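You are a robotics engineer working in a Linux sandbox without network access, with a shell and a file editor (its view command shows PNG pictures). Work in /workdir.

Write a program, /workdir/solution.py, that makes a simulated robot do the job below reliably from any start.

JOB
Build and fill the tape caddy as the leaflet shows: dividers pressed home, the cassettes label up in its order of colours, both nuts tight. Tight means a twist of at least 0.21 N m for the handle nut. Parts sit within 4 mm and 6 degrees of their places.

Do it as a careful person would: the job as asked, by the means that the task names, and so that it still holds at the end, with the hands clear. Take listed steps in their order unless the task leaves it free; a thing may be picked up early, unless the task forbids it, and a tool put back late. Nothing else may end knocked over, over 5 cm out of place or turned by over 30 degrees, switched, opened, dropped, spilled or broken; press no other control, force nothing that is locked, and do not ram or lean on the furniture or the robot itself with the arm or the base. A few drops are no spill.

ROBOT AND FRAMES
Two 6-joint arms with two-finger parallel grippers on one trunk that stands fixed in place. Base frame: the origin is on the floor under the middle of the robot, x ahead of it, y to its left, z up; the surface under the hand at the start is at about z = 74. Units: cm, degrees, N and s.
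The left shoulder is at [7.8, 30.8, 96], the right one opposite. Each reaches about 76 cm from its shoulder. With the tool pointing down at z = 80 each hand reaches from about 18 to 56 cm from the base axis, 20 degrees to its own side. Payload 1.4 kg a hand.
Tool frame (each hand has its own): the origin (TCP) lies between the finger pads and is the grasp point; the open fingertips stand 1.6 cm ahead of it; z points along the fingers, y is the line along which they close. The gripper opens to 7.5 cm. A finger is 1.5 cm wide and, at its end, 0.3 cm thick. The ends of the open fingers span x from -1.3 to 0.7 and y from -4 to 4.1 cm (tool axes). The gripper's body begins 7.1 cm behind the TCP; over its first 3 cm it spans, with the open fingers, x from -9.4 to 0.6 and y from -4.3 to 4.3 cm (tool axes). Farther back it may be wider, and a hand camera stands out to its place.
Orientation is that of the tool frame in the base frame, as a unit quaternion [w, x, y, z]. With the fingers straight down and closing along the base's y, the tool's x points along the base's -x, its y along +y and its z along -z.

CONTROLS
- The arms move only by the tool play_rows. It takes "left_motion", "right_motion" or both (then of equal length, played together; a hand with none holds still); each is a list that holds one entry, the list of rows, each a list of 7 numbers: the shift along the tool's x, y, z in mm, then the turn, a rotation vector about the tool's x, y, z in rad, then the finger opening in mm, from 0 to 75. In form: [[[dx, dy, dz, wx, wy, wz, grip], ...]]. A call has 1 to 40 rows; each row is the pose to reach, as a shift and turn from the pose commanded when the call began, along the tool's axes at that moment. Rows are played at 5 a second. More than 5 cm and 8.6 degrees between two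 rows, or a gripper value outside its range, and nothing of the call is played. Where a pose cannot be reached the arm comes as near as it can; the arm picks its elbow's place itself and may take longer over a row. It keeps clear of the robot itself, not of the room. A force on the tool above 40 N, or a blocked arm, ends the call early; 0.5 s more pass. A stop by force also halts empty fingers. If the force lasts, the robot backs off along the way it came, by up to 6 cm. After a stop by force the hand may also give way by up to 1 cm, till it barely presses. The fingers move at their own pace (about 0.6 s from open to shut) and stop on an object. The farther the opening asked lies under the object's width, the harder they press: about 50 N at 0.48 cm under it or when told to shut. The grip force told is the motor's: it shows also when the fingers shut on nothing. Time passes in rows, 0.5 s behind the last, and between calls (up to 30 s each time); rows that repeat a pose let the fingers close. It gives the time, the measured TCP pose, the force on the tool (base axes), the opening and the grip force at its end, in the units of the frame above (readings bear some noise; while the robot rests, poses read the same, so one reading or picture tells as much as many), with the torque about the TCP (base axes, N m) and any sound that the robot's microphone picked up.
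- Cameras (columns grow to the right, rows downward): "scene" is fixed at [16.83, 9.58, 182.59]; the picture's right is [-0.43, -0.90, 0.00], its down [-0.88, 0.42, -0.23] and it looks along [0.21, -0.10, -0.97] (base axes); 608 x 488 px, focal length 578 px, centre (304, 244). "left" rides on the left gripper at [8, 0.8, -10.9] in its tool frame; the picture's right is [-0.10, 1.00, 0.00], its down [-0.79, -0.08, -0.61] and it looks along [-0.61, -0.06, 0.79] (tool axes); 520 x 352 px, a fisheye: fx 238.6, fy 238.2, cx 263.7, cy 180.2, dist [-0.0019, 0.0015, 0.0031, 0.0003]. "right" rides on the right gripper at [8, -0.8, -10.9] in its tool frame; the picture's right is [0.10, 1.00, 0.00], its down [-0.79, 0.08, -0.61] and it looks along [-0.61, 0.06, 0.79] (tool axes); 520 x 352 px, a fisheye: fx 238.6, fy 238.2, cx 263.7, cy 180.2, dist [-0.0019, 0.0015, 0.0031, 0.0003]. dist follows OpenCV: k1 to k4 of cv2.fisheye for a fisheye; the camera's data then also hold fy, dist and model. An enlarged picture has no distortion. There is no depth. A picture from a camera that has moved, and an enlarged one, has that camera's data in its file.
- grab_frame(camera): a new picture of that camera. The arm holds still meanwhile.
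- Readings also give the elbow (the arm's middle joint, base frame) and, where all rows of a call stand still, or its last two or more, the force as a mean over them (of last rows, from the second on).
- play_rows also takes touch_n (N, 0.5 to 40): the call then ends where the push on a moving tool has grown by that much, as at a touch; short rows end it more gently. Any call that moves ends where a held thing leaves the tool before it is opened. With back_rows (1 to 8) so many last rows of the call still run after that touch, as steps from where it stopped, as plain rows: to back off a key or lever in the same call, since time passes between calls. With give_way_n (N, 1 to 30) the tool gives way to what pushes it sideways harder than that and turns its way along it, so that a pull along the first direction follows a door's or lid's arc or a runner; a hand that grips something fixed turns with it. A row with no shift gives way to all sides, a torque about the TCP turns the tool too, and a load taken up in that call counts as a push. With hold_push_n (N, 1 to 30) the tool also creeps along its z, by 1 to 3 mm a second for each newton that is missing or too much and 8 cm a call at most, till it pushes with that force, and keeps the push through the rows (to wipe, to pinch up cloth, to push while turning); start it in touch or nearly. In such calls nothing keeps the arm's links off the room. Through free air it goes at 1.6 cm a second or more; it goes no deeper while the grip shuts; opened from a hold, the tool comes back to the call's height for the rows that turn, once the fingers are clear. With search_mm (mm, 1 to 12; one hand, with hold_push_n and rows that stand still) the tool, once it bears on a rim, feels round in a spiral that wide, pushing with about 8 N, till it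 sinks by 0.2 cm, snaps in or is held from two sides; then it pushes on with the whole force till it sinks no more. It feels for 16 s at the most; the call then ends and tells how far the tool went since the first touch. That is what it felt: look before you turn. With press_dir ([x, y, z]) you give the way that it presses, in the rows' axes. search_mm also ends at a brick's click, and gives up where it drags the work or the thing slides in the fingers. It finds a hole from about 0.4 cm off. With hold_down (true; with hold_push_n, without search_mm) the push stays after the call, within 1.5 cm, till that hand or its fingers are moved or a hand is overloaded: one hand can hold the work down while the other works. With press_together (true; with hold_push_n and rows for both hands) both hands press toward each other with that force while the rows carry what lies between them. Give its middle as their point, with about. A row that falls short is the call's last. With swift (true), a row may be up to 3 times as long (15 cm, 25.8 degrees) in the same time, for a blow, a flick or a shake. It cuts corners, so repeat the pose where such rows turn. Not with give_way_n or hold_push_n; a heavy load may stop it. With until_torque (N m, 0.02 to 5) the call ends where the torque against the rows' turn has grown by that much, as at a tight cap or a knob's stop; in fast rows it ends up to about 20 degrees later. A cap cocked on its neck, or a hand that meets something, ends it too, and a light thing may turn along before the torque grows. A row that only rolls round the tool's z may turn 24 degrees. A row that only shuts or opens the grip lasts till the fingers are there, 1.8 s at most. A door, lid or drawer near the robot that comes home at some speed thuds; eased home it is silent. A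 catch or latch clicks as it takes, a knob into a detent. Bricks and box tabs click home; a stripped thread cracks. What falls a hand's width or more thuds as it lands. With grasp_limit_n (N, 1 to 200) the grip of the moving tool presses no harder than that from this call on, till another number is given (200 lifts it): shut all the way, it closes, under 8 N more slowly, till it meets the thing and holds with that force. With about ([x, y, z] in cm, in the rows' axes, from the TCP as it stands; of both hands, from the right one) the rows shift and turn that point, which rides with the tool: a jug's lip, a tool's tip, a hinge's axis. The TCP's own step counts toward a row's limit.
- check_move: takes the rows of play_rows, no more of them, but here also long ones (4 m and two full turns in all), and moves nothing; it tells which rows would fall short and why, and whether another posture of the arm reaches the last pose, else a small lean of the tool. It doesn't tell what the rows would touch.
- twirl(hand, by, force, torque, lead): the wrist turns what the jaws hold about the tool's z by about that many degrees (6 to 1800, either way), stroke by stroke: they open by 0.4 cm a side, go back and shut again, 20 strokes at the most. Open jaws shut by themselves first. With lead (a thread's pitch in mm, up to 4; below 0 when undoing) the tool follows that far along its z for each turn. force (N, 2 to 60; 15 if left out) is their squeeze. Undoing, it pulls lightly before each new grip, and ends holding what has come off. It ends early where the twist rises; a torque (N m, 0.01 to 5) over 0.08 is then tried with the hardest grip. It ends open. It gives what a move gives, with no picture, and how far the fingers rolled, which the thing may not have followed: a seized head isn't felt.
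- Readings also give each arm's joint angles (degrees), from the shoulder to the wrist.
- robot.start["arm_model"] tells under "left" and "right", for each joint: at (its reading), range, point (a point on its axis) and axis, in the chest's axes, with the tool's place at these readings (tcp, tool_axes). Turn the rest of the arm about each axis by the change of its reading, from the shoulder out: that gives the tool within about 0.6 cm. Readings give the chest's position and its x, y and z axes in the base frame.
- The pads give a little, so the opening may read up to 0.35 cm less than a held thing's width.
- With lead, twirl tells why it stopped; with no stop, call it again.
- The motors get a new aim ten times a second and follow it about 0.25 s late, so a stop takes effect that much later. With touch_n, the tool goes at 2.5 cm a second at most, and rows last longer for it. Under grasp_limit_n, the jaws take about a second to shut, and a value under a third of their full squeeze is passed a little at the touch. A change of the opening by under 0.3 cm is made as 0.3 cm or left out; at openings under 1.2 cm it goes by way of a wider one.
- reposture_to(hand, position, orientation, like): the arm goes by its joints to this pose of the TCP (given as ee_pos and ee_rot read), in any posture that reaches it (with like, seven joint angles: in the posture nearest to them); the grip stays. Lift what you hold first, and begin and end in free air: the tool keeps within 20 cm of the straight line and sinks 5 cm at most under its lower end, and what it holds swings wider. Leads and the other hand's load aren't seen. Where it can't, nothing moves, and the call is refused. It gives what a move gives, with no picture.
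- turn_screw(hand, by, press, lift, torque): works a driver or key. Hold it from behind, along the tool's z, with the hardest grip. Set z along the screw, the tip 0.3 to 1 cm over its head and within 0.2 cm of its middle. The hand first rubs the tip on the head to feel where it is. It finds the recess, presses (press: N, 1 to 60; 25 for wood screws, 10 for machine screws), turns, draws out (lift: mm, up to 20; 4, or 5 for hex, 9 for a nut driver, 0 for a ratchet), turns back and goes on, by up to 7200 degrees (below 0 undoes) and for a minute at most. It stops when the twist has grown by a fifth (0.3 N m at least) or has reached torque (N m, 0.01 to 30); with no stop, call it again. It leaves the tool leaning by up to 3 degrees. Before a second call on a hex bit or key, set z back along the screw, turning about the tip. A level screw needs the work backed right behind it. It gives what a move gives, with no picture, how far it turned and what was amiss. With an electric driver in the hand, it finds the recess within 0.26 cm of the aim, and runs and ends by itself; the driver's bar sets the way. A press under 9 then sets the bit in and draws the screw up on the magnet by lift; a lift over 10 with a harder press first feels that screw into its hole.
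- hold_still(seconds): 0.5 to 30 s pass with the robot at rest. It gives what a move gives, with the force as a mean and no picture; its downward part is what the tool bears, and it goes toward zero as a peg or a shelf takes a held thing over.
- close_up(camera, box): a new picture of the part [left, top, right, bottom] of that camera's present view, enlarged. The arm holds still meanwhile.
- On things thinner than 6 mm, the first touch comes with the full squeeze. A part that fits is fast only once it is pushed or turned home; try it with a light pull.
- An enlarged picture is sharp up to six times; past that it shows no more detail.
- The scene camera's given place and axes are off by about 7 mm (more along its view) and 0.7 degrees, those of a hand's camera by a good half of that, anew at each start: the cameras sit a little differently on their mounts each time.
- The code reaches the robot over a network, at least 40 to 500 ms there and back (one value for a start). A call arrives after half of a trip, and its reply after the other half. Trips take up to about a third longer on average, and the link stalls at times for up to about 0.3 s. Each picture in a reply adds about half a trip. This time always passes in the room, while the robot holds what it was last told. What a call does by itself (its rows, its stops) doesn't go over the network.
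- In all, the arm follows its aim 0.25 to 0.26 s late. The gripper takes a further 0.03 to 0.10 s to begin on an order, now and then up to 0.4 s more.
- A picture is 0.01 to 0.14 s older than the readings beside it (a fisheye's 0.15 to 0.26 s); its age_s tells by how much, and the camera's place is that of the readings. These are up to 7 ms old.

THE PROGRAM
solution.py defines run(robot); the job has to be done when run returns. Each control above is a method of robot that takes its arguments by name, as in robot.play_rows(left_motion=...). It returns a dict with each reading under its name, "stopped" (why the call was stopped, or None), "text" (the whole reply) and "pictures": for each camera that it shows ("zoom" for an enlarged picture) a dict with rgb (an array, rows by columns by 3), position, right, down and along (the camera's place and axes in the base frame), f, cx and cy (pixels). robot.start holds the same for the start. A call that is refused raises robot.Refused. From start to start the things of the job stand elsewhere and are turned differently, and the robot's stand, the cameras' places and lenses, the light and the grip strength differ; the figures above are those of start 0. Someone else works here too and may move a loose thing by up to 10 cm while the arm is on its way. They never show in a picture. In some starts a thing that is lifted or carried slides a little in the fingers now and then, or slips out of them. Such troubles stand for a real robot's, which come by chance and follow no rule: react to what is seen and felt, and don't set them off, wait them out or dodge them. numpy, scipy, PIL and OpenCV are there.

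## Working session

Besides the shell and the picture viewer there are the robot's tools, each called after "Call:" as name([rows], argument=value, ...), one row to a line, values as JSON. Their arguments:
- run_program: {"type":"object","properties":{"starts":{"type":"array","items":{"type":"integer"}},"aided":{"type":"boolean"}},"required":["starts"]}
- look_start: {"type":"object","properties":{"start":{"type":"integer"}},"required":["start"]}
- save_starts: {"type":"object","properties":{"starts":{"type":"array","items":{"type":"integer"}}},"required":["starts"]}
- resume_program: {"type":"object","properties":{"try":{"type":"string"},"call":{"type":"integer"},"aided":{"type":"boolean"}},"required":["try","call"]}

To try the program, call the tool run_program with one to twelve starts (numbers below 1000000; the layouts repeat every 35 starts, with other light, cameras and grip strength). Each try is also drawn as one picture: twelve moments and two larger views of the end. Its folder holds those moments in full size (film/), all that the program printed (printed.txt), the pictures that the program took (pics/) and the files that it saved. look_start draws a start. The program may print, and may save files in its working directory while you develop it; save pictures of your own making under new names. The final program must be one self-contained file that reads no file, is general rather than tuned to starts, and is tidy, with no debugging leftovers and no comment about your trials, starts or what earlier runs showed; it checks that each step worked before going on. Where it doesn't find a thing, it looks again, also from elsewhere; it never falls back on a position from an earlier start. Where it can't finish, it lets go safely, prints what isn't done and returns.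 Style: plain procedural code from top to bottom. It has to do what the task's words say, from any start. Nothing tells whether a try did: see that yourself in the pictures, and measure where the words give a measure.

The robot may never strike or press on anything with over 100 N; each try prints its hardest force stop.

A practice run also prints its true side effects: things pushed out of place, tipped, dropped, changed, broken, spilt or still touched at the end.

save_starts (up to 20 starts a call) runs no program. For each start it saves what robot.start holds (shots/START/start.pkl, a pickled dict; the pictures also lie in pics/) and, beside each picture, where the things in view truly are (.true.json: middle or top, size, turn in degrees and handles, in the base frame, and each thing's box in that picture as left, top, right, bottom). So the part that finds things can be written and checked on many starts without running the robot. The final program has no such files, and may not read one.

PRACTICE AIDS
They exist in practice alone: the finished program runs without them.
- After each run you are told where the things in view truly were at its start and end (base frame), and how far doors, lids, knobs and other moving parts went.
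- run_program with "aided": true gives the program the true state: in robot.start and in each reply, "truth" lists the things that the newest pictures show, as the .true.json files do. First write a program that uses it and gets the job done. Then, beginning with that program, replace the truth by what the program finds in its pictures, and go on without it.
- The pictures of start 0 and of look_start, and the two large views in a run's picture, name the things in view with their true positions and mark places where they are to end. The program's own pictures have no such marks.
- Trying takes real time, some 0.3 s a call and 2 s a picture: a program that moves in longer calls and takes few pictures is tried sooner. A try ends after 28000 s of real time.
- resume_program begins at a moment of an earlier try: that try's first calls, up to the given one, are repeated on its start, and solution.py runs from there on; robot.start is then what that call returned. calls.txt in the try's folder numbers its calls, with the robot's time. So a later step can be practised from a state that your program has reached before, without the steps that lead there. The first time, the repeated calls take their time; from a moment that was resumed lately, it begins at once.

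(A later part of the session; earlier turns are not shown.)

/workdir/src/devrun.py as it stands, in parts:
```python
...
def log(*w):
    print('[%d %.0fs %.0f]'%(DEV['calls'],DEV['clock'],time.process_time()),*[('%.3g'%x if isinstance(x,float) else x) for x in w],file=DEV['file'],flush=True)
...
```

```bash
cd /workdir && cat src/track.py dev.py mont.py sub.py
```

```text
# ---------------------------------------------------------------- matching a model's edges to a picture

def expected_colour(solids, index, normal, directions, up):
    """Log colours of what rays meet; rays that meet no solid and point down meet the table."""
    paints = np.array([PAINT.get(s["paint"], (np.nan,) * 3) for _, s in solids] + [PAINT["table"]], float)[index]
    paints[(index < 0) & (directions @ up > -0.2)] = np.nan
    shade = np.where(index < 0, 1.0, np.clip(normal @ up, -0.3, 1))[:, None]
    return np.log(paints * (np.array([0.52, 0.58, 0.6]) * (1 - shade) + shade) + 8)


def edge_samples(pic, T, shape, others, step=14.0):
    """The visible edge points of a body at T in the camera's frame, with the colour step to expect at each."""
    own = spread_out(shape, T)
    P, tangent, edge = [np.zeros((0, 3))], [np.zeros((0, 3))], [np.zeros(0, int)]
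    for Ts, s in own:
        if s["edges"]:
            for p, t in outline(s, inv(Ts)[:3, 3], step * np.linalg.norm(Ts[:3, 3]) / pic["f"]):
                P.append(apply(Ts, p))
                tangent.append(t @ Ts[:3, :3].T)
                edge.append(np.full(len(p), len(edge)))
    P, tangent, edge = np.vstack(P), np.vstack(tangent), np.concatenate(edge)
    uv = project(pic, P)
    along = unit(project(pic, P + 0.01 * tangent) - uv)
    keep = (P[:, 2] > 2) & in_view(pic, uv, 3)
    P, uv, along, edge = P[keep], uv[keep], along[keep], edge[keep]
    across = along[:, ::-1] * [1, -1]
    solids, n, dist = own + others, len(P), np.linalg.norm(P, axis=1)
    side = across * (1.2 + 0.04 * pic["f"] / dist)[:, None]
    directions = rays(pic, np.vstack([uv + side, uv - side, uv]))
    depth, index, normal = cast(np.zeros(3), directions, solids)
    robot = np.array([s["paint"] == "robot" for _, s in solids] + [False])[index] & (depth < np.tile(dist, 3) + 1.5)
    colour = expected_colour(solids, index, normal, directions, pic["up"])
    mine = (index >= 0) & (index < len(own))
    a, b = slice(0, n), slice(n, 2 * n)
    keep = (depth[2 * n:] > dist - 0.3 - 2 * dist / pic["f"]) & (mine[a] | mine[b]) & ~robot[a] & ~robot[b]
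    change = colour[a] - colour[b]
    change += 1.5 * (change - change.mean(1, keepdims=True))
    size = np.linalg.norm(change, axis=1)
    keep &= ~((size < 0.05) & (np.sum(normal[a] * normal[b], 1) > 0.9))
    known = size > 0.25
    change = np.where(known[:, None], change / (size[:, None] + 1e-9), 0.0)
    return dict(X=apply(inv(T), P[keep]), across=across[keep], change=change[keep], known=known[keep],
                edge=edge[keep], dist=dist[keep])


def pixel_rates(pic, T, X):
    """Pixels of body points and how they move with the body's six degrees of freedom."""
    uv = project(pic, apply(T, X))
    return uv, np.stack([(project(pic, apply(moved(T, d), X)) - uv) / 1e-4 for d in np.eye(6) * 1e-4], -1)


def step_strength(step, m):
    """How strongly relative colour steps (samples, places, rgb) look like the expected ones."""
    step = 2.5 * step - 0.5 * (step[..., :1] + step[..., 1:2] + step[..., 2:])
    signed = np.einsum("nkc,nc->nk", step, m["change"].astype(np.float32))
    return np.where(m["known"][:, None], signed, 0.7 * np.sqrt(np.einsum("nkc,nkc->nk", step, step)))


def coarse_match(pic, T, cov, sample):
    """Search the poses that cov allows for the one whose edges fit best, from blurred to sharp."""
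    root, rng = np.linalg.cholesky(cov + 1e-12 * np.eye(6)), np.random.default_rng(0)
    T0, centre, width = T, np.zeros(6), 1.15 * np.eye(6)
    for _ in range(9):
        T = moved(T0, root @ centre)
        m = sample(T, 22.0)
        if len(m["X"]) < 4:
            return T
        some = rng.permutation(len(m["X"]))[:130]
        m = {k: v[some] for k, v in m.items()}
        uv, J = pixel_rates(pic, T, m["X"])
        draws = rng.standard_normal((600, 6)) @ width.T
        draws[0] = 0
        slide = (J @ root).astype(np.float32) @ draws.T.astype(np.float32)
        scatter = np.median(np.linalg.norm(slide[:, :, :60], axis=1))
        if scatter < 2.2:
            return T
        sigma = 2.0 ** np.clip(np.round(np.log2(scatter / 4)), 0, 3)
        at, side = uv[:, None] + slide.transpose(0, 2, 1), 1.3 * sigma * m["across"][:, None]
        a, b = pick_pixels(smooth(pic, sigma), at + side), pick_pixels(smooth(pic, sigma), at - side)
        score = 60 * np.tanh(step_strength(2 * (a - b) / (a + b + 16), m) / 0.45).mean(0)
        best = draws[np.argsort(0.5 * np.sum((centre + draws) ** 2, 1) - score)[:14]]
        lead = 0.6 * best[0] + 0.4 * best[:4].mean(0)
        centre = centre + lead
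        width = np.linalg.cholesky(0.55 * (best - lead).T @ (best - lead) / len(best) + 0.15 * width @ width.T)
    return moved(T0, root @ centre)


def edge_offsets(pic, T, m, reach):
    """How far across each edge sample the picture's edge lies, and how much it is to be trusted."""
    uv, J = pixel_rates(pic, T, m["X"])
    t = np.arange(-reach - 1.5, reach + 1.6, 0.5)
    along = m["across"][:, ::-1] * [-1, 1]
    at = uv[:, None] + t[:, None] * m["across"][:, None]
    profile = sum(pick_pixels(smooth(pic, 0.8), at + k * along[:, None]) for k in (-1.5, 0, 1.5)) / 3
    strength = step_strength((profile[:, 4:] - profile[:, :-4]) / (profile.mean(1, keepdims=True) + 12), m)
    t, left, mid, right = t[3:-3], strength[:, :-2], strength[:, 1:-1], strength[:, 2:]
    peak = (mid >= left) & (mid > right) & (mid > 0.035)
    k = np.argmax(np.where(peak, np.sqrt(np.abs(mid)) * np.exp(-0.5 * (t / (0.7 * reach)) ** 2), 0), 1)
    i = np.arange(len(uv))
    bend = left[i, k] - 2 * mid[i, k] + right[i, k] - 1e-9
    found = t[k] + 0.25 * np.clip((left[i, k] - right[i, k]) / bend, -1, 1)
    trust = np.where(peak[i, k], np.clip(mid[i, k] / 0.15, 0, 1), 0.0)
    return found, trust, np.einsum("nc,ncd->nd", m["across"], J)


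def match(pic, T0, cov, sample):
    """Fit a body's pose in the camera's frame. Gives the pose, its covariance, the share of edges found and
    their number. sample(T, step) gives the body's edge points."""
    T = coarse_match(pic, T0, cov, sample)
    prior = np.linalg.inv(cov + 1e-12 * np.eye(6))
    for reach in (7.0, 4.5, 3.0):
        m = sample(T, 12.0)
        if len(m["X"]) < 4:
            return T0, cov, 0.0, 0
        found, trust, J = edge_offsets(pic, T, m, reach)
        noise = np.hypot(0.35, 0.015 * pic["f"] / m["dist"])
        weight = trust / np.maximum(np.bincount(m["edge"])[m["edge"]] / 3, 1) / noise ** 2
        d = np.zeros(6)
        for scale in (0.5, 0.35, 0.25, 0.2, 0.2):
            w = weight / (1 + ((found - J @ d) / np.maximum(scale * reach, 1.3 * noise)) ** 2) ** 2
            info = prior + J.T @ (J * w[:, None])
            d = np.linalg.solve(info, J.T @ (w * found) - prior @ offset(T0, T))
        T = moved(T, d)
    return T, np.linalg.inv(info), np.mean((np.abs(found - J @ d) < 0.6 + 1.8 * noise) & (trust > 0.3)), len(found)
import sys,pickle,json,os,time
MODS='kin state cam shapes parts track look find move plan goal survey act fit screw job'.split()+os.environ.get('MORE','').split()
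for _m in MODS:
    exec(compile(open(f'/workdir/src/{_m}.py').read(),f'/workdir/src/{_m}.py','exec'))
np.set_printoptions(precision=3,suppress=True,linewidth=200)
def shot(s): return pickle.load(open(f'/workdir/shots/{s}/start.pkl','rb'))
def bgr(pic,scale=1): return cv2.resize(np.ascontiguousarray(pic['rgb'][...,::-1]),None,fx=scale,fy=scale,interpolation=cv2.INTER_CUBIC if scale>=1 else cv2.INTER_AREA)
def dots(im,uv,scale=1,col=(0,0,255),r=14):
    for u in uv: cv2.circle(im,(int(((u[0]+.5)*scale-.5)*16),int(((u[1]+.5)*scale-.5)*16)),r,col,-1,cv2.LINE_AA,4)
    return im
def draw(pic,names=None,scale=1,im=None,col=(0,0,255),step=7.0):
    if im is None: im=bgr(pic,scale)
    for n in names or THING:
        T=relative(pic['camera']+' camera',n)[0]
        m=edge_samples(pic,T,THING[n]['shape'],surroundings(pic,[n]),step)
        dots(im,project(pic,apply(T,m['X'])),scale,col)
    return im
def sheet(ims,out,cols=4):
    h=max(i.shape[0] for i in ims); w=max(i.shape[1] for i in ims)
    ims=[np.pad(i,((0,h-i.shape[0]),(0,w-i.shape[1]),(0,0))) for i in ims]
    while len(ims)%cols: ims.append(ims[0]*0)
    cv2.imwrite(out,np.vstack([np.hstack(ims[i:i+cols]) for i in range(0,len(ims),cols)]))
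def truth_of(s):
    out=[]
    for c in ('scene','right','left'):
        for t in json.load(open(f'/workdir/shots/{s}/pics/000_{c}.true.json'))['things']:
            if not any(t['centre']==o['centre'] for o in out): out.append(t)
    return out
exec(open('/workdir/src/devtruth.py').read())
def load_state(path='/workdir/v/state0.pkl'):
    for d,s in zip((VALUE,BLOCK,PARENT,THING,FILTER,ARM),pickle.load(open(path,'rb'))): d.clear(); d.update(s)
def sync(l):
    for h in HANDS: note_joints(h,inverse(h,read_pose(l['r'],h))[0]); ARM[h]['gap']=l['r'][h+'_finger_gap']
    return adopt(l['pic'],l['cam'])
def all_points(pic,T,shape,step=12.0):
    P=[]
    for Ts,s in spread_out(shape,T):
        if s['edges']:
            for p,t in outline(s,inv(Ts)[:3,3],step*np.linalg.norm(Ts[:3,3])/pic['f']): P.append(apply(Ts,p))
    return np.vstack(P)
def fit_geometry(views,g,names,rounds=(10,8,6,5,4,3,3),sd=0.3):
    from scipy.spatial import cKDTree
    for reach in rounds:
        H=np.eye(len(names))/sd**2; b=np.zeros(len(names)); store=[]; allm=[]
        for v in views:
            pic,T=v['pic'],v['T']; make=lambda g:part_shape(v['kind'],v['colour'],g)
            m=edge_samples(pic,T,make(g),v['others'],12.0)
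            if len(m['X'])<6: store.append(None); continue
            found,trust,J=edge_offsets(pic,T,m,reach)
            P=apply(T,m['X']); K=[]
            for n in names:
                Q=all_points(pic,T,make({**g,n:g[n]+1e-3})); d,i=cKDTree(Q).query(P)
                k=np.sum((project(pic,Q[i])-project(pic,P))*m['across'],1)/1e-3; k[d>0.02]=0; K.append(k)
            K=np.array(K).T
            w=trust/(1+(found/(0.4*reach))**2)**2/3
            pr=np.linalg.inv(v['cov'])
            A=J.T@(J*w[:,None])+pr; Bm=J.T@(K*w[:,None]); a=J.T@(w*found)-pr@offset(v['T0'],T)
            H+=K.T@(K*w[:,None])-Bm.T@np.linalg.solve(A,Bm); b+=K.T@(w*found)-Bm.T@np.linalg.solve(A,a)
            store.append((A,Bm,a)); allm.append(found[trust>0.3])
        d=np.linalg.solve(H,b)
        for n,x in zip(names,d): g[n]+=x
        for v,s in zip(views,store):
            if s is not None: v['T']=moved(v['T'],np.linalg.solve(s[0],s[2]-s[1]@d))
    print('mad %.2f'%np.median(np.abs(np.concatenate(allm))),' '.join('%s=%.3f(%.3f)'%(n,g[n],s) for n,s in zip(names,np.sqrt(np.diag(np.linalg.inv(H))))))
    return g
def view_of(pic,n):
    T,H,cov=relative(pic['camera']+' camera',n)
    return dict(pic=pic,T=T,T0=T,cov=cov+variances(0.01,0.03),others=surroundings(pic,[n]),kind=THING[n]['kind'],colour=THING[n]['colour'],name=n)
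def survey(s,run='012'):
    d=pickle.load(open(f'/workdir/runs/{run}_start{s}/survey.pkl','rb')); THING.clear(); start_filter(d['start']); return d['pics']
def enter(l):
    for h in HANDS: note_joints(h,l['joints'][h])
    return l['pic']

def log(*w): print(*[('%.3g'%x if isinstance(x,float) else x) for x in w])
def fake_zoom(pics):
    def snap(camera,points=None,border=8):
        if points is None: return pics[0]
        P=apply(inv(where(camera+' camera')),points)
        inside=[p for p in pics[1:] if in_view(p,project(p,P),1).all()]
        return dict(inside[0] if inside else pics[0])
    return snap
STATE=lambda:(VALUE,BLOCK,PARENT,THING,FILTER,ARM,ROOM,LAST_SEEN)
def restore(path):
    for d,s in zip(STATE(),pickle.load(open(path,'rb'))): d.clear(); d.update(s)
def load_pic(path):
    j=json.load(open(path[:-4]+'.json')); j['rgb']=cv2.imread(path)[...,::-1].copy(); return j
import sys
from PIL import Image
def mont(files,out,cols=2,scale=1.0):
    ims=[Image.open(f).convert('RGB') for f in files]
    ims=[i.resize((int(i.width*scale),int(i.height*scale)),Image.LANCZOS) for i in ims]
    w=max(i.width for i in ims);h=max(i.height for i in ims)
    rows=(len(ims)+cols-1)//cols
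    m=Image.new('RGB',(w*cols,h*rows))
    for k,i in enumerate(ims): m.paste(i,((k%cols)*w,(k//cols)*h))
    m.save(out)
if __name__=='__main__':
    mont(sys.argv[4:],sys.argv[1],int(sys.argv[2]),float(sys.argv[3]))
def sub(f,a,b,n=1):
    f='/workdir/src/'+f; s=open(f).read(); assert s.count(a)==n,(f,a,s.count(a)); open(f,'w').write(s.replace(a,b))
def between(f,a,b,new):
    f='/workdir/src/'+f; s=open(f).read(); i=s.index(a); j=s.index(b,i) if b else len(s); open(f,'w').write(s[:i]+new+s[j:])
```

```bash
cd /workdir && awk -F'[][ ]' '$2>=615 && $2<=650' runs/024_start3/log.txt | cut -c1-220 | head -50; awk -F'[][ ]' '$2>=2030 && $2<=2040' runs/024_start3/log.txt | cut -c1-220 | head -20; ls runs/024_start3/o06[2-4]*; sed -n 625,636p runs/024_start3/calls.txt | cut -c1-200
```

```text
[615 983s 57] track left base share 0.93 57 surprise 0.78 [-0.01  0.07  0.06  0.07 -0.06  0.09] 
[616 983s 57] track left base share 0.971 34 surprise 1.82 [-0.02  0.    0.   -0.06  0.03 -0.04] 
[616 983s 57] track left green share 0.667 135 surprise 0.64 [-0.01 -0.03  0.02  0.44 -0.16 -0.17] 
[616 983s 57] sighted left doubt 0.066 [-0.01 -0.08  0.07  0.15 -0.2  -0.12]
[616 983s 57] FITTED green True 0 [-0.15 -0.81  0.66  0.15 -0.2  -0.12]
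[616 983s 57] DONE green
[616 983s 57] checkpoint 
[617 983s 57] track scene base share 0.955 66 surprise 0.192 [-0.01  0.01 -0.01  0.02 -0.01 -0.02] 
[617 983s 57] track scene rack share 0.807 57 surprise 0.443 [ 0.01 -0.01 -0.02 -0.01  0.02 -0.08] 
[617 983s 57] track scene bottle share 0.967 30 surprise 0.393 [ 0.03 -0.04 -0.06 -0.14 -0.03 -0.  ] 
[617 983s 57] track scene handle share 1 39 surprise 0.0618 [ 0.01 -0.    0.   -0.02 -0.01  0.  ] 
[617 983s 57] PLAN red 1.96 [('left', 1.7, [50.4, 7.4, 79.5])]
[619 991s 58] track left red share 0.792 72 surprise 1.62 [-0.08  0.11 -0.01  0.11  0.42 -0.09] 
[619 991s 58] track left rack share 0.817 60 surprise 11.4 [-0.12 -0.1  -0.04 -0.11  0.22  0.04] 
[619 991s 58] track left upright 2 share 0.841 44 surprise 4.44 [-0.04  0.06  0.06 -0.3   0.13  0.14] 
[619 991s 58] track left blue share 1 37 surprise 20.8 [ 0.11  0.09 -0.04  0.03  0.21 -0.06] 
[619 991s 58] track left orange share 0.917 60 surprise 11.1 [0.06 0.12 0.03 0.03 0.08 0.16] 
[619 991s 58] track left green share 0.889 27 surprise 2.84 [ 0.03  0.01 -0.04 -0.04 -0.16  0.14] 
[619 991s 58] track left yellow share 0.94 67 surprise 6.13 [-0.02  0.12  0.04 -0.04  0.05  0.11] 
[619 991s 58] track left black share 0.672 67 surprise 2.57 [-0.03  0.08  0.02  0.01  0.01  0.17] 
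[619 991s 58] track left purple share 0.886 70 surprise 3.82 [-0.04  0.09  0.04 -0.08  0.25  0.08] 
[621 993s 58] track left red share 0.861 108 surprise 1.56 [ 0.04  0.    0.02 -0.08 -0.02  0.34] 
[621 993s 58] track left rack share 0.938 48 surprise 11 [-0.11 -0.01 -0.02 -0.02  0.18  0.05] 
[621 993s 58] track left yellow share 0.807 114 surprise 6.77 [ 0.04 -0.04 -0.05 -0.09 -0.01  0.03] 
[621 993s 58] track left black share 0.8 105 surprise 1.9 [ 0.02 -0.   -0.   -0.05  0.12  0.01] 
[621 993s 58] track left purple share 0.92 113 surprise 10.5 [ 0.05  0.    0.02 -0.06  0.2  -0.11] 
[622 995s 58] settled 1 0.0993 [-1.8 -1.2 -0.2]
[626 999s 58] track left red share 0.884 147 surprise 0.196 [ 0.01 -0.03  0.02 -0.04 -0.05  0.02] 
[626 999s 58] settled 0 0.0218 [-0.3  0.  -0.5]
[627 1002s 58] gripped red 1.67 1.7
[629 1004s 58] track left red share 0.892 120 surprise 1.46 [ 0.01  0.06  0.06  0.3  -0.08  0.06] 
[631 1012s 59] play_rows ODD {'stopped': 'stopped in row 4 (left hand): the held thing left the tool; the commanded pose is now the measured one'}
[632 1016s 59] LOST red
[632 1016s 59] SETBACK fit
[633 1016s 59] track scene base share 0.734 293 surprise 2.18 [-0.02  0.03  0.   -0.03 -0.04 -0.05] WIDE
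[633 1016s 59] track scene rack share 0.82 61 surprise 0.536 [-0.01 -0.01 -0.01 -0.01  0.03  0.  ] 
[633 1016s 59] track scene nut 1 share 0.864 22 surprise 0.218 [-0.   -0.2  -0.17  0.05 -0.03  0.  ] 
[633 1016s 59] track scene nut 2 share 0.909 22 surprise 0.169 [-0.16 -0.11 -0.17  0.05 -0.02  0.  ] 
[633 1016s 59] track scene handle share 0 22 surprise 0.000362 [ 0.  0.  0. -0. -0. -0.] 
[634 1016s 59] guesses cassette []
[636 1019s 59] guesses cassette []
[638 1024s 60] guesses cassette []
[640 1028s 60] guesses cassette []
[643 1041s 61] guesses cassette []
[645 1049s 61] guesses cassette []
[647 1053s 61] guesses cassette []
[649 1056s 61] guesses cassette []
[2030 3542s 187] twist 0.181 [2.9 0.  4.3] None
[2031 3543s 187] twist 0.299 [2.2 1.2 4.7] None
[2032 3544s 187] twist 0.433 [3.1 0.4 3.4] None
[2034 3548s 187] DONE nut 1
[2034 3548s 187] checkpoint 
[2035 3548s 187] track scene base share 0.961 76 surprise 3.15 [-0.04 -0.07 -0.02  0.04 -0.1   0.14] 
[2035 3548s 187] track scene rack share 0.872 78 surprise 0.0747 [-0.01  0.    0.   -0.01  0.03  0.  ] 
[2035 3548s 187] track scene bottle share 1 30 surprise 0.167 [ 0.02 -0.02 -0.04 -0.09 -0.04 -0.  ] 
[2035 3548s 187] track scene red share 0.139 36 surprise 0.511 [-0.    0.01 -0.17  0.13 -0.    0.01] 
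[2035 3548s 187] LOST red
[2036 3548s 188] guesses cassette []
[2038 3552s 188] guesses cassette []
[2040 3556s 188] guesses cassette []
runs/024_start3/o0621.jpg
runs/024_start3/o0626.jpg
runs/024_start3/o0629.jpg
runs/024_start3/o0633.jpg
runs/024_start3/o0634.jpg
runs/024_start3/o0636.jpg
runs/024_start3/o0638.jpg
runs/024_start3/o0640.jpg
runs/024_start3/o0643.jpg
runs/024_start3/o0645.jpg
runs/024_start3/o0647.jpg
runs/024_start3/o0649.jpg
625 999.0 s play_rows
626 999.3 s close_up
627 1001.5 s play_rows
628 1004.4 s play_rows
629 1004.6 s close_up
630 1009.8 s play_rows
631 1011.6 s play_rows
632 1015.8 s play_rows
633 1016.0 s close_up
634 1016.8 s grab_frame
635 1019.4 s play_rows
636 1019.6 s grab_frame
```

View /workdir/runs/024_start3/film.png

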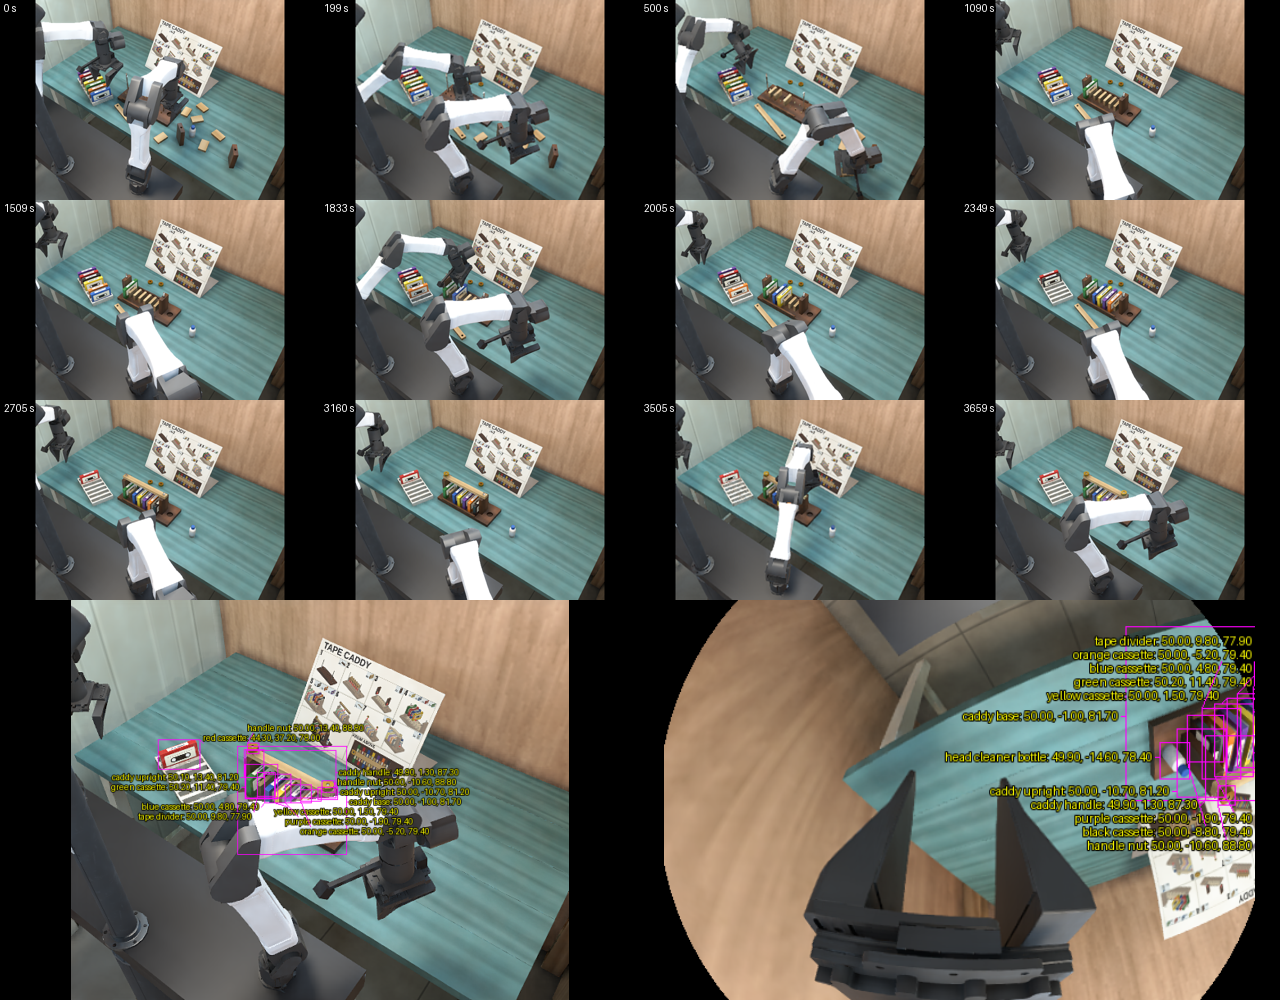

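```bash
cd /workdir && cat > rng.sh <<'E'
#!/bin/bash
# rng.sh run from to [drop] [width]
awk -F'[][ ]' -v a=$2 -v b=$3 '$2>=a && $2<=b' /workdir/runs/$1/log.txt | grep -Ev "${4:-checkpoint}" | cut -c1-${5:-190}
E
chmod +x rng.sh; ./rng.sh 024_start5 750 789 "checkpoint|track left (rack|upr|blue|orange|green|black|purple|red|div)"; ls runs/024_start5/o07[6-9]*
```

```text
[751 1248s 61] track left yellow share 0.967 92 surprise 3.93 [-0.03  0.01  0.06  0.37  0.33 -0.39] 
[753 1254s 61] track left yellow share 0.935 92 surprise 0.598 [ 0.   -0.04 -0.01 -0.01  0.07  0.  ] 
[754 1254s 61] track left base share 0.913 115 surprise 2.96 [-0.15  0.09 -0.03  0.04  0.1   0.23] 
[755 1254s 61] track left base share 1 30 surprise 1.14 [ 0.01  0.    0.02  0.04  0.01 -0.03] 
[755 1254s 61] track left yellow share 0.95 80 surprise 0.489 [-0.   -0.02 -0.01  0.02  0.07  0.01] 
[755 1254s 61] sighted left doubt 0.029 [-0.26  0.26  8.03  0.1   0.23 -0.5 ]
[756 1257s 61] settled 1 0.115 [-2.6  1.2 -0.8]
[758 1259s 61] track left base share 0.88 108 surprise 4 [ 0.06 -0.05 -0.07 -0.04 -0.   -0.06] 
[759 1259s 61] track left base share 1 23 surprise 1.73 [-0.    0.02  0.01 -0.02 -0.   -0.  ] 
[759 1259s 61] track left yellow share 0.84 81 surprise 1.41 [-0.   -0.01  0.   -0.06  0.09  0.07] 
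[759 1259s 61] sighted left doubt 0.028 [ 0.03  0.    4.39  0.46 -0.22  0.19]
[760 1259s 61] track scene base share 0.82 111 surprise 2.14 [-0.03  0.   -0.   -0.02  0.02  0.01] 
[760 1259s 62] sighted scene doubt 0.027 [ 0.03  0.    4.39  0.46 -0.23  0.19]
[765 1267s 62] settled 5 0.058 [-3.5  0.9 -1.2]
[766 1268s 62] sink 0.164 [-0.7  0.3 -1.7] [-0.05  0.86 39.82  0.13 -0.15 -0.15]
[767 1270s 62] sink 0.252 [ 1.8 -1.1  5.3] [ 0.42  0.15 37.9   0.13 -0.13 -0.03]
[768 1272s 62] push 5 0.18 [-1.7  1.4  6.7] None
[769 1273s 62] push 10 0.85 [-3.5  0.5 12.8] None
[771 1277s 62] sink 0.536 [-7.2  1.1 10.5] [ 2.69 18.48 20.02  3.58 -0.7  -0.69]
[772 1280s 62] push 5 0.742 [-0.9  0.3  2.9] None
[773 1282s 62] sink 0.366 [-6.   0.5  7. ] [ 4.92 28.74 10.66  5.88 -1.21 -0.79]
[774 1284s 62] push 5 0.944 [-3.9  1.   1.2] None
[776 1288s 62] sink 0.147 [-3.6 -2.1  4.8] [ 7.75 38.    1.91  8.05 -1.6  -0.91]
[780 1294s 62] track left base share 0.698 367 surprise 65.9 [-0.32  0.55  0.24  0.5   0.03  0.37] WIDE
[781 1294s 62] track left base share 0.571 42 surprise 1.48 [ 0.    0.02  0.01 -0.02  0.   -0.03] 
[781 1294s 62] track left yellow share 0.16 156 surprise 3.42 [ 0.08 -0.05  0.04  0.09  0.88 -0.46] 
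[781 1294s 62] sighted left doubt 0.109 [ 0.16  1.14  0.12  1.98 -0.11 -0.18]
[781 1294s 62] FITTED yellow False 0 [ 1.57 11.41  1.2   1.98 -0.11 -0.18]
[783 1298s 62] track left base share 0.773 119 surprise 17.5 [ 0.44 -0.27 -0.   -0.08 -0.28 -0.51] 
[784 1298s 63] track left yellow share 0.188 117 surprise 4.64 [-0.08  0.02 -0.28 -1.03 -3.42  0.69] 
[784 1298s 63] inspected yellow False 3.36
[786 1302s 63] track left base share 0.848 79 surprise 10.9 [ 0.34 -0.2  -0.05 -0.07 -0.14 -0.45] 
[787 1302s 63] track left yellow share 0.176 153 surprise 9.64 [-0.18  0.02  0.33  3.73 -0.5   3.34] 
[787 1302s 63] inspected yellow False 3.4
[787 1302s 63] SETBACK fit
[788 1302s 63] track scene base share 0.881 134 surprise 13 [ 0.15 -0.14  0.    0.   -0.   -0.09] 
[788 1302s 63] track scene rack share 0.919 74 surprise 0.297 [ 0.01  0.01 -0.01  0.01 -0.01 -0.04] 
[788 1302s 63] track scene handle share 0.95 40 surprise 660 [-0.01  0.69 -0.   -0.03  0.    0.29] WIDE
[788 1302s 63] track scene bottle share 0.958 24 surprise 0.125 [ 0.01  0.   -0.05  0.06 -0.02  0.  ] 
[788 1302s 63] track scene nut 1 share 0.864 22 surprise 0.274 [-0.03  0.09 -0.24  0.04 -0.    0.01] 
[788 1302s 63] track scene nut 2 share 0.955 22 surprise 0.189 [ 0.08  0.02 -0.21  0.01 -0.03  0.01] 
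[788 1302s 63] track scene yellow share 0.298 57 surprise 1.8 [-0.09 -0.01  0.08  0.07 -5.28  0.36] 
[788 1302s 63] LOST yellow
[789 1302s 63] guesses cassette []
runs/024_start5/o0760.jpg
runs/024_start5/o0780.jpg
runs/024_start5/o0781.jpg
runs/024_start5/o0783.jpg
runs/024_start5/o0784.jpg
runs/024_start5/o0786.jpg
runs/024_start5/o0787.jpg
runs/024_start5/o0788.jpg
runs/024_start5/o0789.jpg
runs/024_start5/o0791.jpg
runs/024_start5/o0793.jpg
runs/024_start5/o0796.jpg
runs/024_start5/o0798.jpg
```

```bash
cd /workdir && R=runs/024_start5; python mont.py v/m.png 3 0.8 $R/o0755.jpg $R/o0759.jpg $R/o0760.jpg $R/o0780.jpg $R/o0783.jpg $R/o0788.jpg; ./rng.sh 024_start5 2030 2100 "checkpoint|track|guesses" | head -20;  grep -E "PLAN bottle" $R/log.txt | head -3
```

```text
[2030 3560s 182] twist 0.131 [ 2.4 -0.2  3.2] None
[2031 3562s 182] twist 0.171 [ 2.2 -0.3  2.6] None
[2032 3563s 182] twist 0.26 [2.7 0.2 2.9] None
[2033 3564s 182] twist 0.295 [-1.5 -0.4  0.3] None
[2034 3565s 182] twist 0.324 [-0.6 -1.3 -0.3] None
[2035 3567s 182] twist 0.336 [ 3.2 -0.7  0.7] None
[2036 3568s 182] twist 0.435 [-0.8 -1.5  1.1] None
[2038 3571s 182] DONE nut 1
[2047 3584s 184] marks yellow [0.26]
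[2095 3676s 191] PLAN bottle inf []
[2095 3676s 191] FAILED bottle
[2095 3676s 191] PLAN bottle inf []
[2151 3780s 200] PLAN bottle inf []
[2210 3886s 211] PLAN bottle inf []
```

View /workdir/v/m.png

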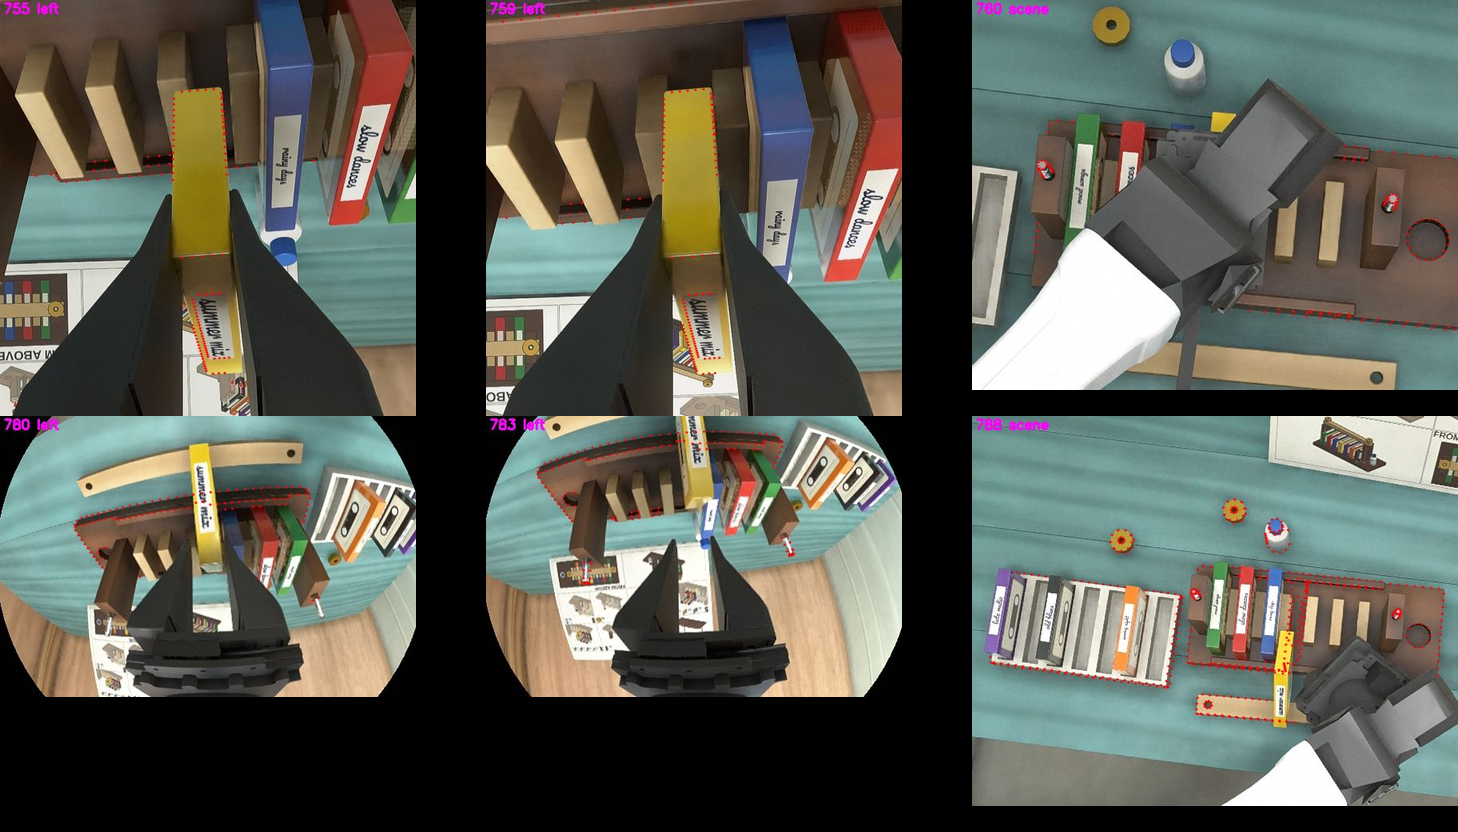

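```bash
cd /workdir && grep -E "PLAN nut|PLAN bottle|PLAN handle" runs/024_start*/log.txt | cut -c1-200 | uniq -f3 | head -70
```

```text
runs/024_start1/log.txt:[1048 1490s 80] PLAN handle 2.78 [('left', 2.6, [57.5, -4.4, 87.3])]
runs/024_start1/log.txt:[1092 1543s 82] PLAN nut 2 2.28 [('left', 2.9, [57.0, 7.6, 89.8])]
runs/024_start1/log.txt:[1359 1956s 88] PLAN nut 1 inf []
runs/024_start1/log.txt:[1362 1956s 90] PLAN bottle 1.72 [('right', 3.0, [58.2, -20.4, 78.4])]
runs/024_start10/log.txt:[1006 1784s 146] PLAN handle 1.96 [('left', 2.6, [53.5, 7.7, 87.3])]
runs/024_start10/log.txt:[1059 1865s 148] PLAN handle 1.48 [('left', 2.6, [53.5, 7.7, 87.3])]
runs/024_start10/log.txt:[1116 1943s 152] PLAN handle 1.62 [('left', 2.6, [53.2, 8.0, 87.3])]
runs/024_start10/log.txt:[1170 2024s 156] PLAN nut 2 2.16 [('left', 2.9, [50.0, 19.7, 89.9])]
runs/024_start10/log.txt:[1363 2423s 161] PLAN nut 1 2.28 [('left', 2.9, [56.0, -3.5, 89.8])]
runs/024_start10/log.txt:[1387 2466s 165] PLAN nut 1 2.4 [('left', 2.9, [56.0, -3.5, 89.8])]
runs/024_start10/log.txt:[1429 2536s 169] PLAN nut 1 1.92 [('left', 2.9, [56.0, -3.5, 89.8])]
runs/024_start10/log.txt:[1434 2540s 171] PLAN nut 1 3.21 [('right', 2.9, [56.0, -3.5, 89.8])]
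runs/024_start10/log.txt:[1450 2578s 173] PLAN nut 1 4.02 [('right', 2.9, [56.0, -3.5, 89.8])]
runs/024_start10/log.txt:[1499 2655s 178] PLAN nut 1 2.02 [('right', 2.9, [56.0, -3.5, 89.8])]
runs/024_start10/log.txt:[1889 3416s 229] PLAN bottle 1.72 [('right', 3.0, [57.0, -7.4, 78.4])]
runs/024_start12/log.txt:[2550 4321s 317] PLAN handle 2 [('left', 2.6, [51.6, 7.1, 87.3])]
runs/024_start12/log.txt:[2559 4338s 318] PLAN handle 2.16 [('left', 2.6, [51.7, 7.1, 87.3])]
runs/024_start12/log.txt:[2566 4349s 319] PLAN handle 2.41 [('left', 2.6, [51.7, 7.1, 87.2])]
runs/024_start12/log.txt:[2573 4360s 320] PLAN handle 2.31 [('left', 2.6, [51.6, 7.1, 87.3])]
runs/024_start12/log.txt:[2581 4373s 322] PLAN handle 2.02 [('left', 2.6, [51.6, 7.1, 87.3])]
runs/024_start12/log.txt:[2588 4384s 323] PLAN handle 2.13 [('left', 2.6, [51.6, 7.1, 87.3])]
runs/024_start12/log.txt:[2596 4397s 324] PLAN handle 2.32 [('left', 2.6, [51.6, 7.1, 87.3])]
runs/024_start12/log.txt:[2603 4408s 325] PLAN handle 2.45 [('left', 2.6, [51.6, 7.1, 87.3])]
runs/024_start12/log.txt:[2610 4419s 327] PLAN handle 2.66 [('left', 2.6, [51.6, 7.1, 87.3])]
runs/024_start12/log.txt:[2617 4430s 328] PLAN handle 2 [('left', 2.6, [51.6, 7.1, 87.3])]
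runs/024_start12/log.txt:[2625 4443s 329] PLAN handle 2.09 [('left', 2.6, [51.6, 7.1, 87.3])]
runs/024_start12/log.txt:[2632 4454s 331] PLAN handle 2.02 [('left', 2.6, [51.6, 7.1, 87.3])]
runs/024_start12/log.txt:[2639 4465s 332] PLAN handle 2.32 [('left', 2.6, [51.6, 7.1, 87.3])]
runs/024_start12/log.txt:[2646 4476s 333] PLAN handle 2.15 [('left', 2.6, [51.6, 7.1, 87.3])]
runs/024_start12/log.txt:[2653 4488s 334] PLAN handle 2.2 [('left', 2.6, [51.6, 7.2, 87.3])]
runs/024_start12/log.txt:[2661 4500s 336] PLAN handle 2.66 [('left', 2.6, [51.6, 7.2, 87.3])]
runs/024_start12/log.txt:[2668 4512s 337] PLAN handle 2.25 [('left', 2.6, [51.5, 7.2, 87.3])]
runs/024_start12/log.txt:[2676 4524s 339] PLAN handle 2.24 [('left', 2.6, [51.5, 7.1, 87.3])]
runs/024_start12/log.txt:[2683 4535s 340] PLAN handle 1.99 [('left', 2.6, [51.6, 7.2, 87.3])]
runs/024_start12/log.txt:[2691 4548s 341] PLAN handle 2.23 [('left', 2.6, [51.6, 7.1, 87.3])]
runs/024_start12/log.txt:[2698 4559s 343] PLAN handle 2.09 [('left', 2.6, [51.6, 7.2, 87.3])]
runs/024_start12/log.txt:[2706 4572s 344] PLAN handle 2.18 [('left', 2.6, [51.6, 7.1, 87.3])]
runs/024_start12/log.txt:[2713 4583s 345] PLAN handle 2.51 [('left', 2.6, [51.5, 7.2, 87.3])]
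runs/024_start12/log.txt:[2720 4594s 346] PLAN handle 2.37 [('left', 2.6, [51.6, 7.2, 87.3])]
runs/024_start12/log.txt:[2727 4606s 348] PLAN handle 2.28 [('left', 2.6, [51.6, 7.1, 87.3])]
runs/024_start12/log.txt:[2735 4622s 349] PLAN handle 2.4 [('left', 2.6, [51.6, 7.1, 87.3])]
runs/024_start12/log.txt:[2743 4639s 351] PLAN handle 2.73 [('left', 2.6, [51.6, 7.1, 87.3])]
runs/024_start12/log.txt:[2752 4655s 352] PLAN nut 2 2.08 [('left', 2.9, [49.7, 19.0, 89.8])]
runs/024_start12/log.txt:[2939 5044s 358] PLAN nut 1 2.43 [('left', 2.9, [53.3, -4.5, 89.8])]
runs/024_start12/log.txt:[3144 5472s 364] PLAN bottle 1.74 [('right', 3.0, [53.9, -8.6, 78.4])]
runs/024_start13/log.txt:[1064 1517s 103] PLAN handle 2.01 [('left', 2.6, [49.0, 1.6, 87.3])]
runs/024_start13/log.txt:[1108 1570s 106] PLAN nut 2 2.01 [('left', 2.9, [48.8, 13.7, 89.8])]
runs/024_start13/log.txt:[1280 1884s 111] PLAN nut 1 2.38 [('left', 2.9, [48.9, -10.4, 89.8])]
runs/024_start13/log.txt:[1462 2206s 117] PLAN bottle 1.56 [('right', 3.0, [48.9, -14.4, 78.5])]
runs/024_start14/log.txt:[1193 1739s 93] PLAN handle 1.83 [('right', 2.6, [47.9, -3.2, 87.3])]
runs/024_start14/log.txt:[1241 1807s 96] PLAN nut 1 2.05 [('left', 2.9, [47.0, 8.8, 89.8])]
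runs/024_start14/log.txt:[1585 2408s 121] PLAN bottle 3.35 [('right', 3.0, [28.5, -12.0, 77.7]), ('left', 3.0, [46.6, 12.9, 78.4])]
runs/024_start14/log.txt:[1617 2458s 123] PLAN bottle 1.61 [('left', 3.0, [46.6, 12.9, 78.4])]
runs/024_start14/log.txt:[1632 2483s 126] PLAN bottle 0.628 [('left', 3.0, [46.6, 12.9, 78.4])]
runs/024_start14/log.txt:[1633 2483s 129] PLAN bottle 0.63 [('left', 3.0, [46.6, 12.9, 78.4])]
runs/024_start14/log.txt:[1634 2483s 131] PLAN bottle 0.631 [('left', 3.0, [46.6, 12.9, 78.4])]
runs/024_start14/log.txt:[1635 2483s 133] PLAN bottle 0.633 [('left', 3.0, [46.6, 12.9, 78.4])]
runs/024_start14/log.txt:[1636 2483s 136] PLAN bottle 0.635 [('left', 3.0, [46.6, 12.9, 78.4])]
runs/024_start14/log.txt:[1638 2483s 140] PLAN bottle 0.637 [('left', 3.0, [46.6, 12.9, 78.4])]
runs/024_start14/log.txt:[1639 2483s 142] PLAN bottle 0.636 [('left', 3.0, [46.6, 12.9, 78.4])]
runs/024_start3/log.txt:[1522 2612s 160] PLAN handle 1.97 [('left', 2.6, [50.4, 0.7, 87.3])]
runs/024_start3/log.txt:[1629 2794s 174] PLAN nut 2 2.33 [('left', 2.9, [50.4, 12.7, 89.9])]
runs/024_start3/log.txt:[1827 3167s 182] PLAN nut 1 2.83 [('left', 2.9, [50.3, -11.3, 89.9])]
runs/024_start3/log.txt:[2057 3594s 191] PLAN bottle 1.59 [('right', 3.0, [50.3, -15.4, 78.4])]
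runs/024_start4/log.txt:[1166 1551s 91] PLAN handle 1.99 [('left', 2.6, [53.4, 1.5, 87.3])]
runs/024_start4/log.txt:[1217 1613s 94] PLAN nut 2 2.18 [('left', 2.9, [47.2, 11.8, 89.9])]
runs/024_start4/log.txt:[1388 1915s 99] PLAN nut 1 5.21 [('left', 2.9, [33.0, -9.0, 75.0]), ('right', 2.9, [59.5, -8.8, 89.8])]
runs/024_start4/log.txt:[1416 1955s 101] PLAN nut 1 2.43 [('right', 2.9, [59.5, -8.8, 89.9])]
runs/024_start4/log.txt:[1635 2331s 108] PLAN bottle 2.04 [('right', 3.0, [61.1, -12.8, 78.3])]
runs/024_start5/log.txt:[1476 2494s 145] PLAN handle 2.23 [('left', 2.6, [53.7, 2.0, 87.3])]
```

```bash
cd /workdir && ./rng.sh 024_start8 1222 1300 "checkpoint|track|settled" | head -60; R=runs/024_start8; ls $R/o12[4-9]*
```

```text
[1222 1846s 78] FAILED nut 1
[1223 1846s 78] PLAN nut 2 3.02 [('left', 2.9, [58.3, 3.7, 89.8])]
[1232 1858s 78] gripped nut 2 2.91 2.9
[1238 1864s 79] sighted left doubt 0.113 [0.   0.17 2.23 0.44 0.77 0.36]
[1241 1866s 79] sighted left doubt 0.082 [-0.04  0.04  1.02  0.1   0.11 -0.1 ]
[1242 1866s 79] sighted scene doubt 0.081 [-0.04  0.04  1.02  0.11  0.12 -0.11]
[1245 1869s 79] sighted right doubt 0.053 [-0.12  0.03  1.01  0.41  0.26 -0.11]
[1248 1873s 79] sink -0.17 [0.5 0.  1.1] [ 1.39 -0.31  9.44 -0.27 -0.36 -0.02]
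[1249 1874s 79] sink 0.0521 [-1.1  0.4 -1.6] [ 2.13 -1.48  8.87 -0.48 -0.71 -0.12]
[1250 1875s 79] sink 0.306 [-2.2  2.6  1.7] [ 2.96 -0.81  8.58 -0.53 -0.71 -0.01]
[1251 1876s 79] sink 0.548 [ 0.1 -0.8  4.3] [ 3.28 -1.22  8.19 -0.53 -0.86 -0.01]
[1252 1878s 79] push 5 -0.0157 [-2.2  0.6  8.3] None
[1253 1880s 79] push 10 0.12 [-4.1  1.5 13.6] None
[1255 1884s 79] BLOCKED nut 2 0.957
[1259 1885s 79] sighted left doubt 0.102 [ 0.57 -0.13  0.98  0.22 -1.21  0.02]
[1260 1885s 79] sighted scene doubt 0.088 [ 0.55 -0.13  0.98  0.22 -1.22  0.02]
[1263 1888s 80] sighted right doubt 0.080 [ 0.43 -0.05  0.89  0.51 -0.75 -0.05]
[1267 1893s 80] sink -0.000495 [ 1.6 -2.3  3.8] [ 0.15 -0.19  9.16 -0.15 -0.31 -0.04]
[1268 1894s 80] sink 0.19 [0.4 0.  3.4] [ 0.37 -0.3   8.27 -0.15 -0.31 -0.04]
[1269 1896s 80] sink 0.401 [-3.1  1.3  2. ] [ 1.3  -0.01  7.61 -0.09 -0.32  0.11]
[1270 1897s 80] sink 0.642 [-2.2  0.6  5.1] [ 1.4  -0.22  7.21 -0.09 -0.32  0.11]
[1271 1898s 80] push 5 -0.0144 [-3.1  0.6  8.4] None
[1272 1900s 80] push 10 -0.0517 [-5.7  1.2 15.9] None
[1274 1904s 80] BLOCKED nut 2 0.879
[1280 1910s 80] sink 0.196 [-3.3  1.2  0.1] [-1.31  0.46  8.89  0.07 -0.26  0.09]
[1281 1911s 80] sink 0.447 [-0.6  0.1  6.3] [-0.86  0.94  8.62  0.07 -0.41  0.09]
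[1282 1913s 80] push 5 0.0674 [-1.  -1.1  9.4] None
[1283 1915s 80] push 10 0.0982 [-3.8 -0.1 15. ] None
[1285 1919s 80] BLOCKED nut 2 1
[1291 1925s 80] sink 0.199 [ 0.3 -1.3  2.1] [ 2.81 -0.5   9.07 -0.01 -0.11 -0.06]
[1292 1926s 80] sink 0.45 [ 1.  -0.8  4.1] [ 3.83 -1.03  8.83 -0.11 -0.88  0.14]
[1293 1928s 80] push 5 -0.0911 [-1.   0.2 10.3] None
[1294 1930s 80] push 10 0.0217 [-4.3  0.8 14.3] None
[1295 1932s 80] BLOCKED nut 2 0.842
[1299 1934s 80] sighted left doubt 0.137 [0.29 0.02 1.   1.11 0.12 0.06]
[1300 1934s 81] sighted scene doubt 0.105 [0.28 0.02 1.   1.11 0.12 0.05]
runs/024_start8/o1240.jpg
runs/024_start8/o1241.jpg
runs/024_start8/o1242.jpg
runs/024_start8/o1244.jpg
runs/024_start8/o1245.jpg
runs/024_start8/o1257.jpg
runs/024_start8/o1258.jpg
runs/024_start8/o1259.jpg
runs/024_start8/o1260.jpg
runs/024_start8/o1262.jpg
runs/024_start8/o1263.jpg
runs/024_start8/o1276.jpg
runs/024_start8/o1287.jpg
runs/024_start8/o1297.jpg
runs/024_start8/o1298.jpg
runs/024_start8/o1299.jpg
```

```bash
cd /workdir && R=runs/024_start8; python mont.py v/m.png 3 0.8 $R/o1240.jpg $R/o1241.jpg $R/o1245.jpg $R/o1242.jpg $R/o1244.jpg $R/o1299.jpg; ./rng.sh 024_start8 1175 1222 "checkpoint|track|settled" | head -40; ./rng.sh 024_start8 1236 1245 "checkpoint|settled"
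```

```text
[1176 1760s 76] NUT 3.36 [ 9.63  0.06 15.42] [56.13 -5.77 74.01]
[1180 1765s 76] NUT 0 [ 9.63  0.06 15.51] [56.12 -5.69 74.01]
[1187 1780s 76] NUT 0.306 [ 9.63  0.07 15.43] [56.09 -5.71 74.01]
[1195 1794s 77] NUT 0.611 [ 9.63  0.07 15.37] [56.08 -5.72 74.01]
[1201 1807s 77] NUT 0.917 [ 9.63  0.07 15.37] [56.08 -5.72 74.01]
[1205 1812s 77] NUT 0 [ 9.63  0.07 15.33] [56.1  -5.66 74.01]
[1213 1828s 77] NUT 0.306 [ 9.62  0.04 15.32] [56.05 -5.71 74.01]
[1221 1843s 78] NUT 0.611 [ 9.62  0.04 15.32] [56.05 -5.71 74.01]
[1222 1846s 78] FAILED nut 1
[1236 1864s 79] track left nut 2 share 0.959 73 surprise 0.221 [ 0.02  0.01  0.    0.08 -0.08  0.01] 
[1238 1864s 79] track left nut 2 share 0.945 55 surprise 0.0248 [ 0.01 -0.   -0.   -0.02  0.03 -0.  ] 
[1238 1864s 79] sighted left doubt 0.113 [0.   0.17 2.23 0.44 0.77 0.36]
[1240 1866s 79] track left base share 1 14 surprise 0.33 [ 0.05 -0.03  0.02 -0.03 -0.03 -0.02] 
[1241 1866s 79] track left nut 2 share 0.764 55 surprise 0.27 [-0.    0.   -0.   -0.02  0.01  0.  ] 
[1241 1866s 79] sighted left doubt 0.082 [-0.04  0.04  1.02  0.1   0.11 -0.1 ]
[1242 1866s 79] track scene base share 0.909 22 surprise 0.432 [ 0.02 -0.    0.01 -0.01 -0.02  0.02] 
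[1242 1866s 79] sighted scene doubt 0.081 [-0.04  0.04  1.02  0.11  0.12 -0.11]
[1244 1869s 79] track right base share 0.882 34 surprise 3.54 [ 0.1  -0.04  0.06 -0.17  0.13  0.16] 
[1245 1869s 79] track right nut 2 share 0.708 24 surprise 0.761 [-0.01  0.05 -0.05 -0.    0.29 -0.  ] 
[1245 1869s 79] sighted right doubt 0.053 [-0.12  0.03  1.01  0.41  0.26 -0.11]
```

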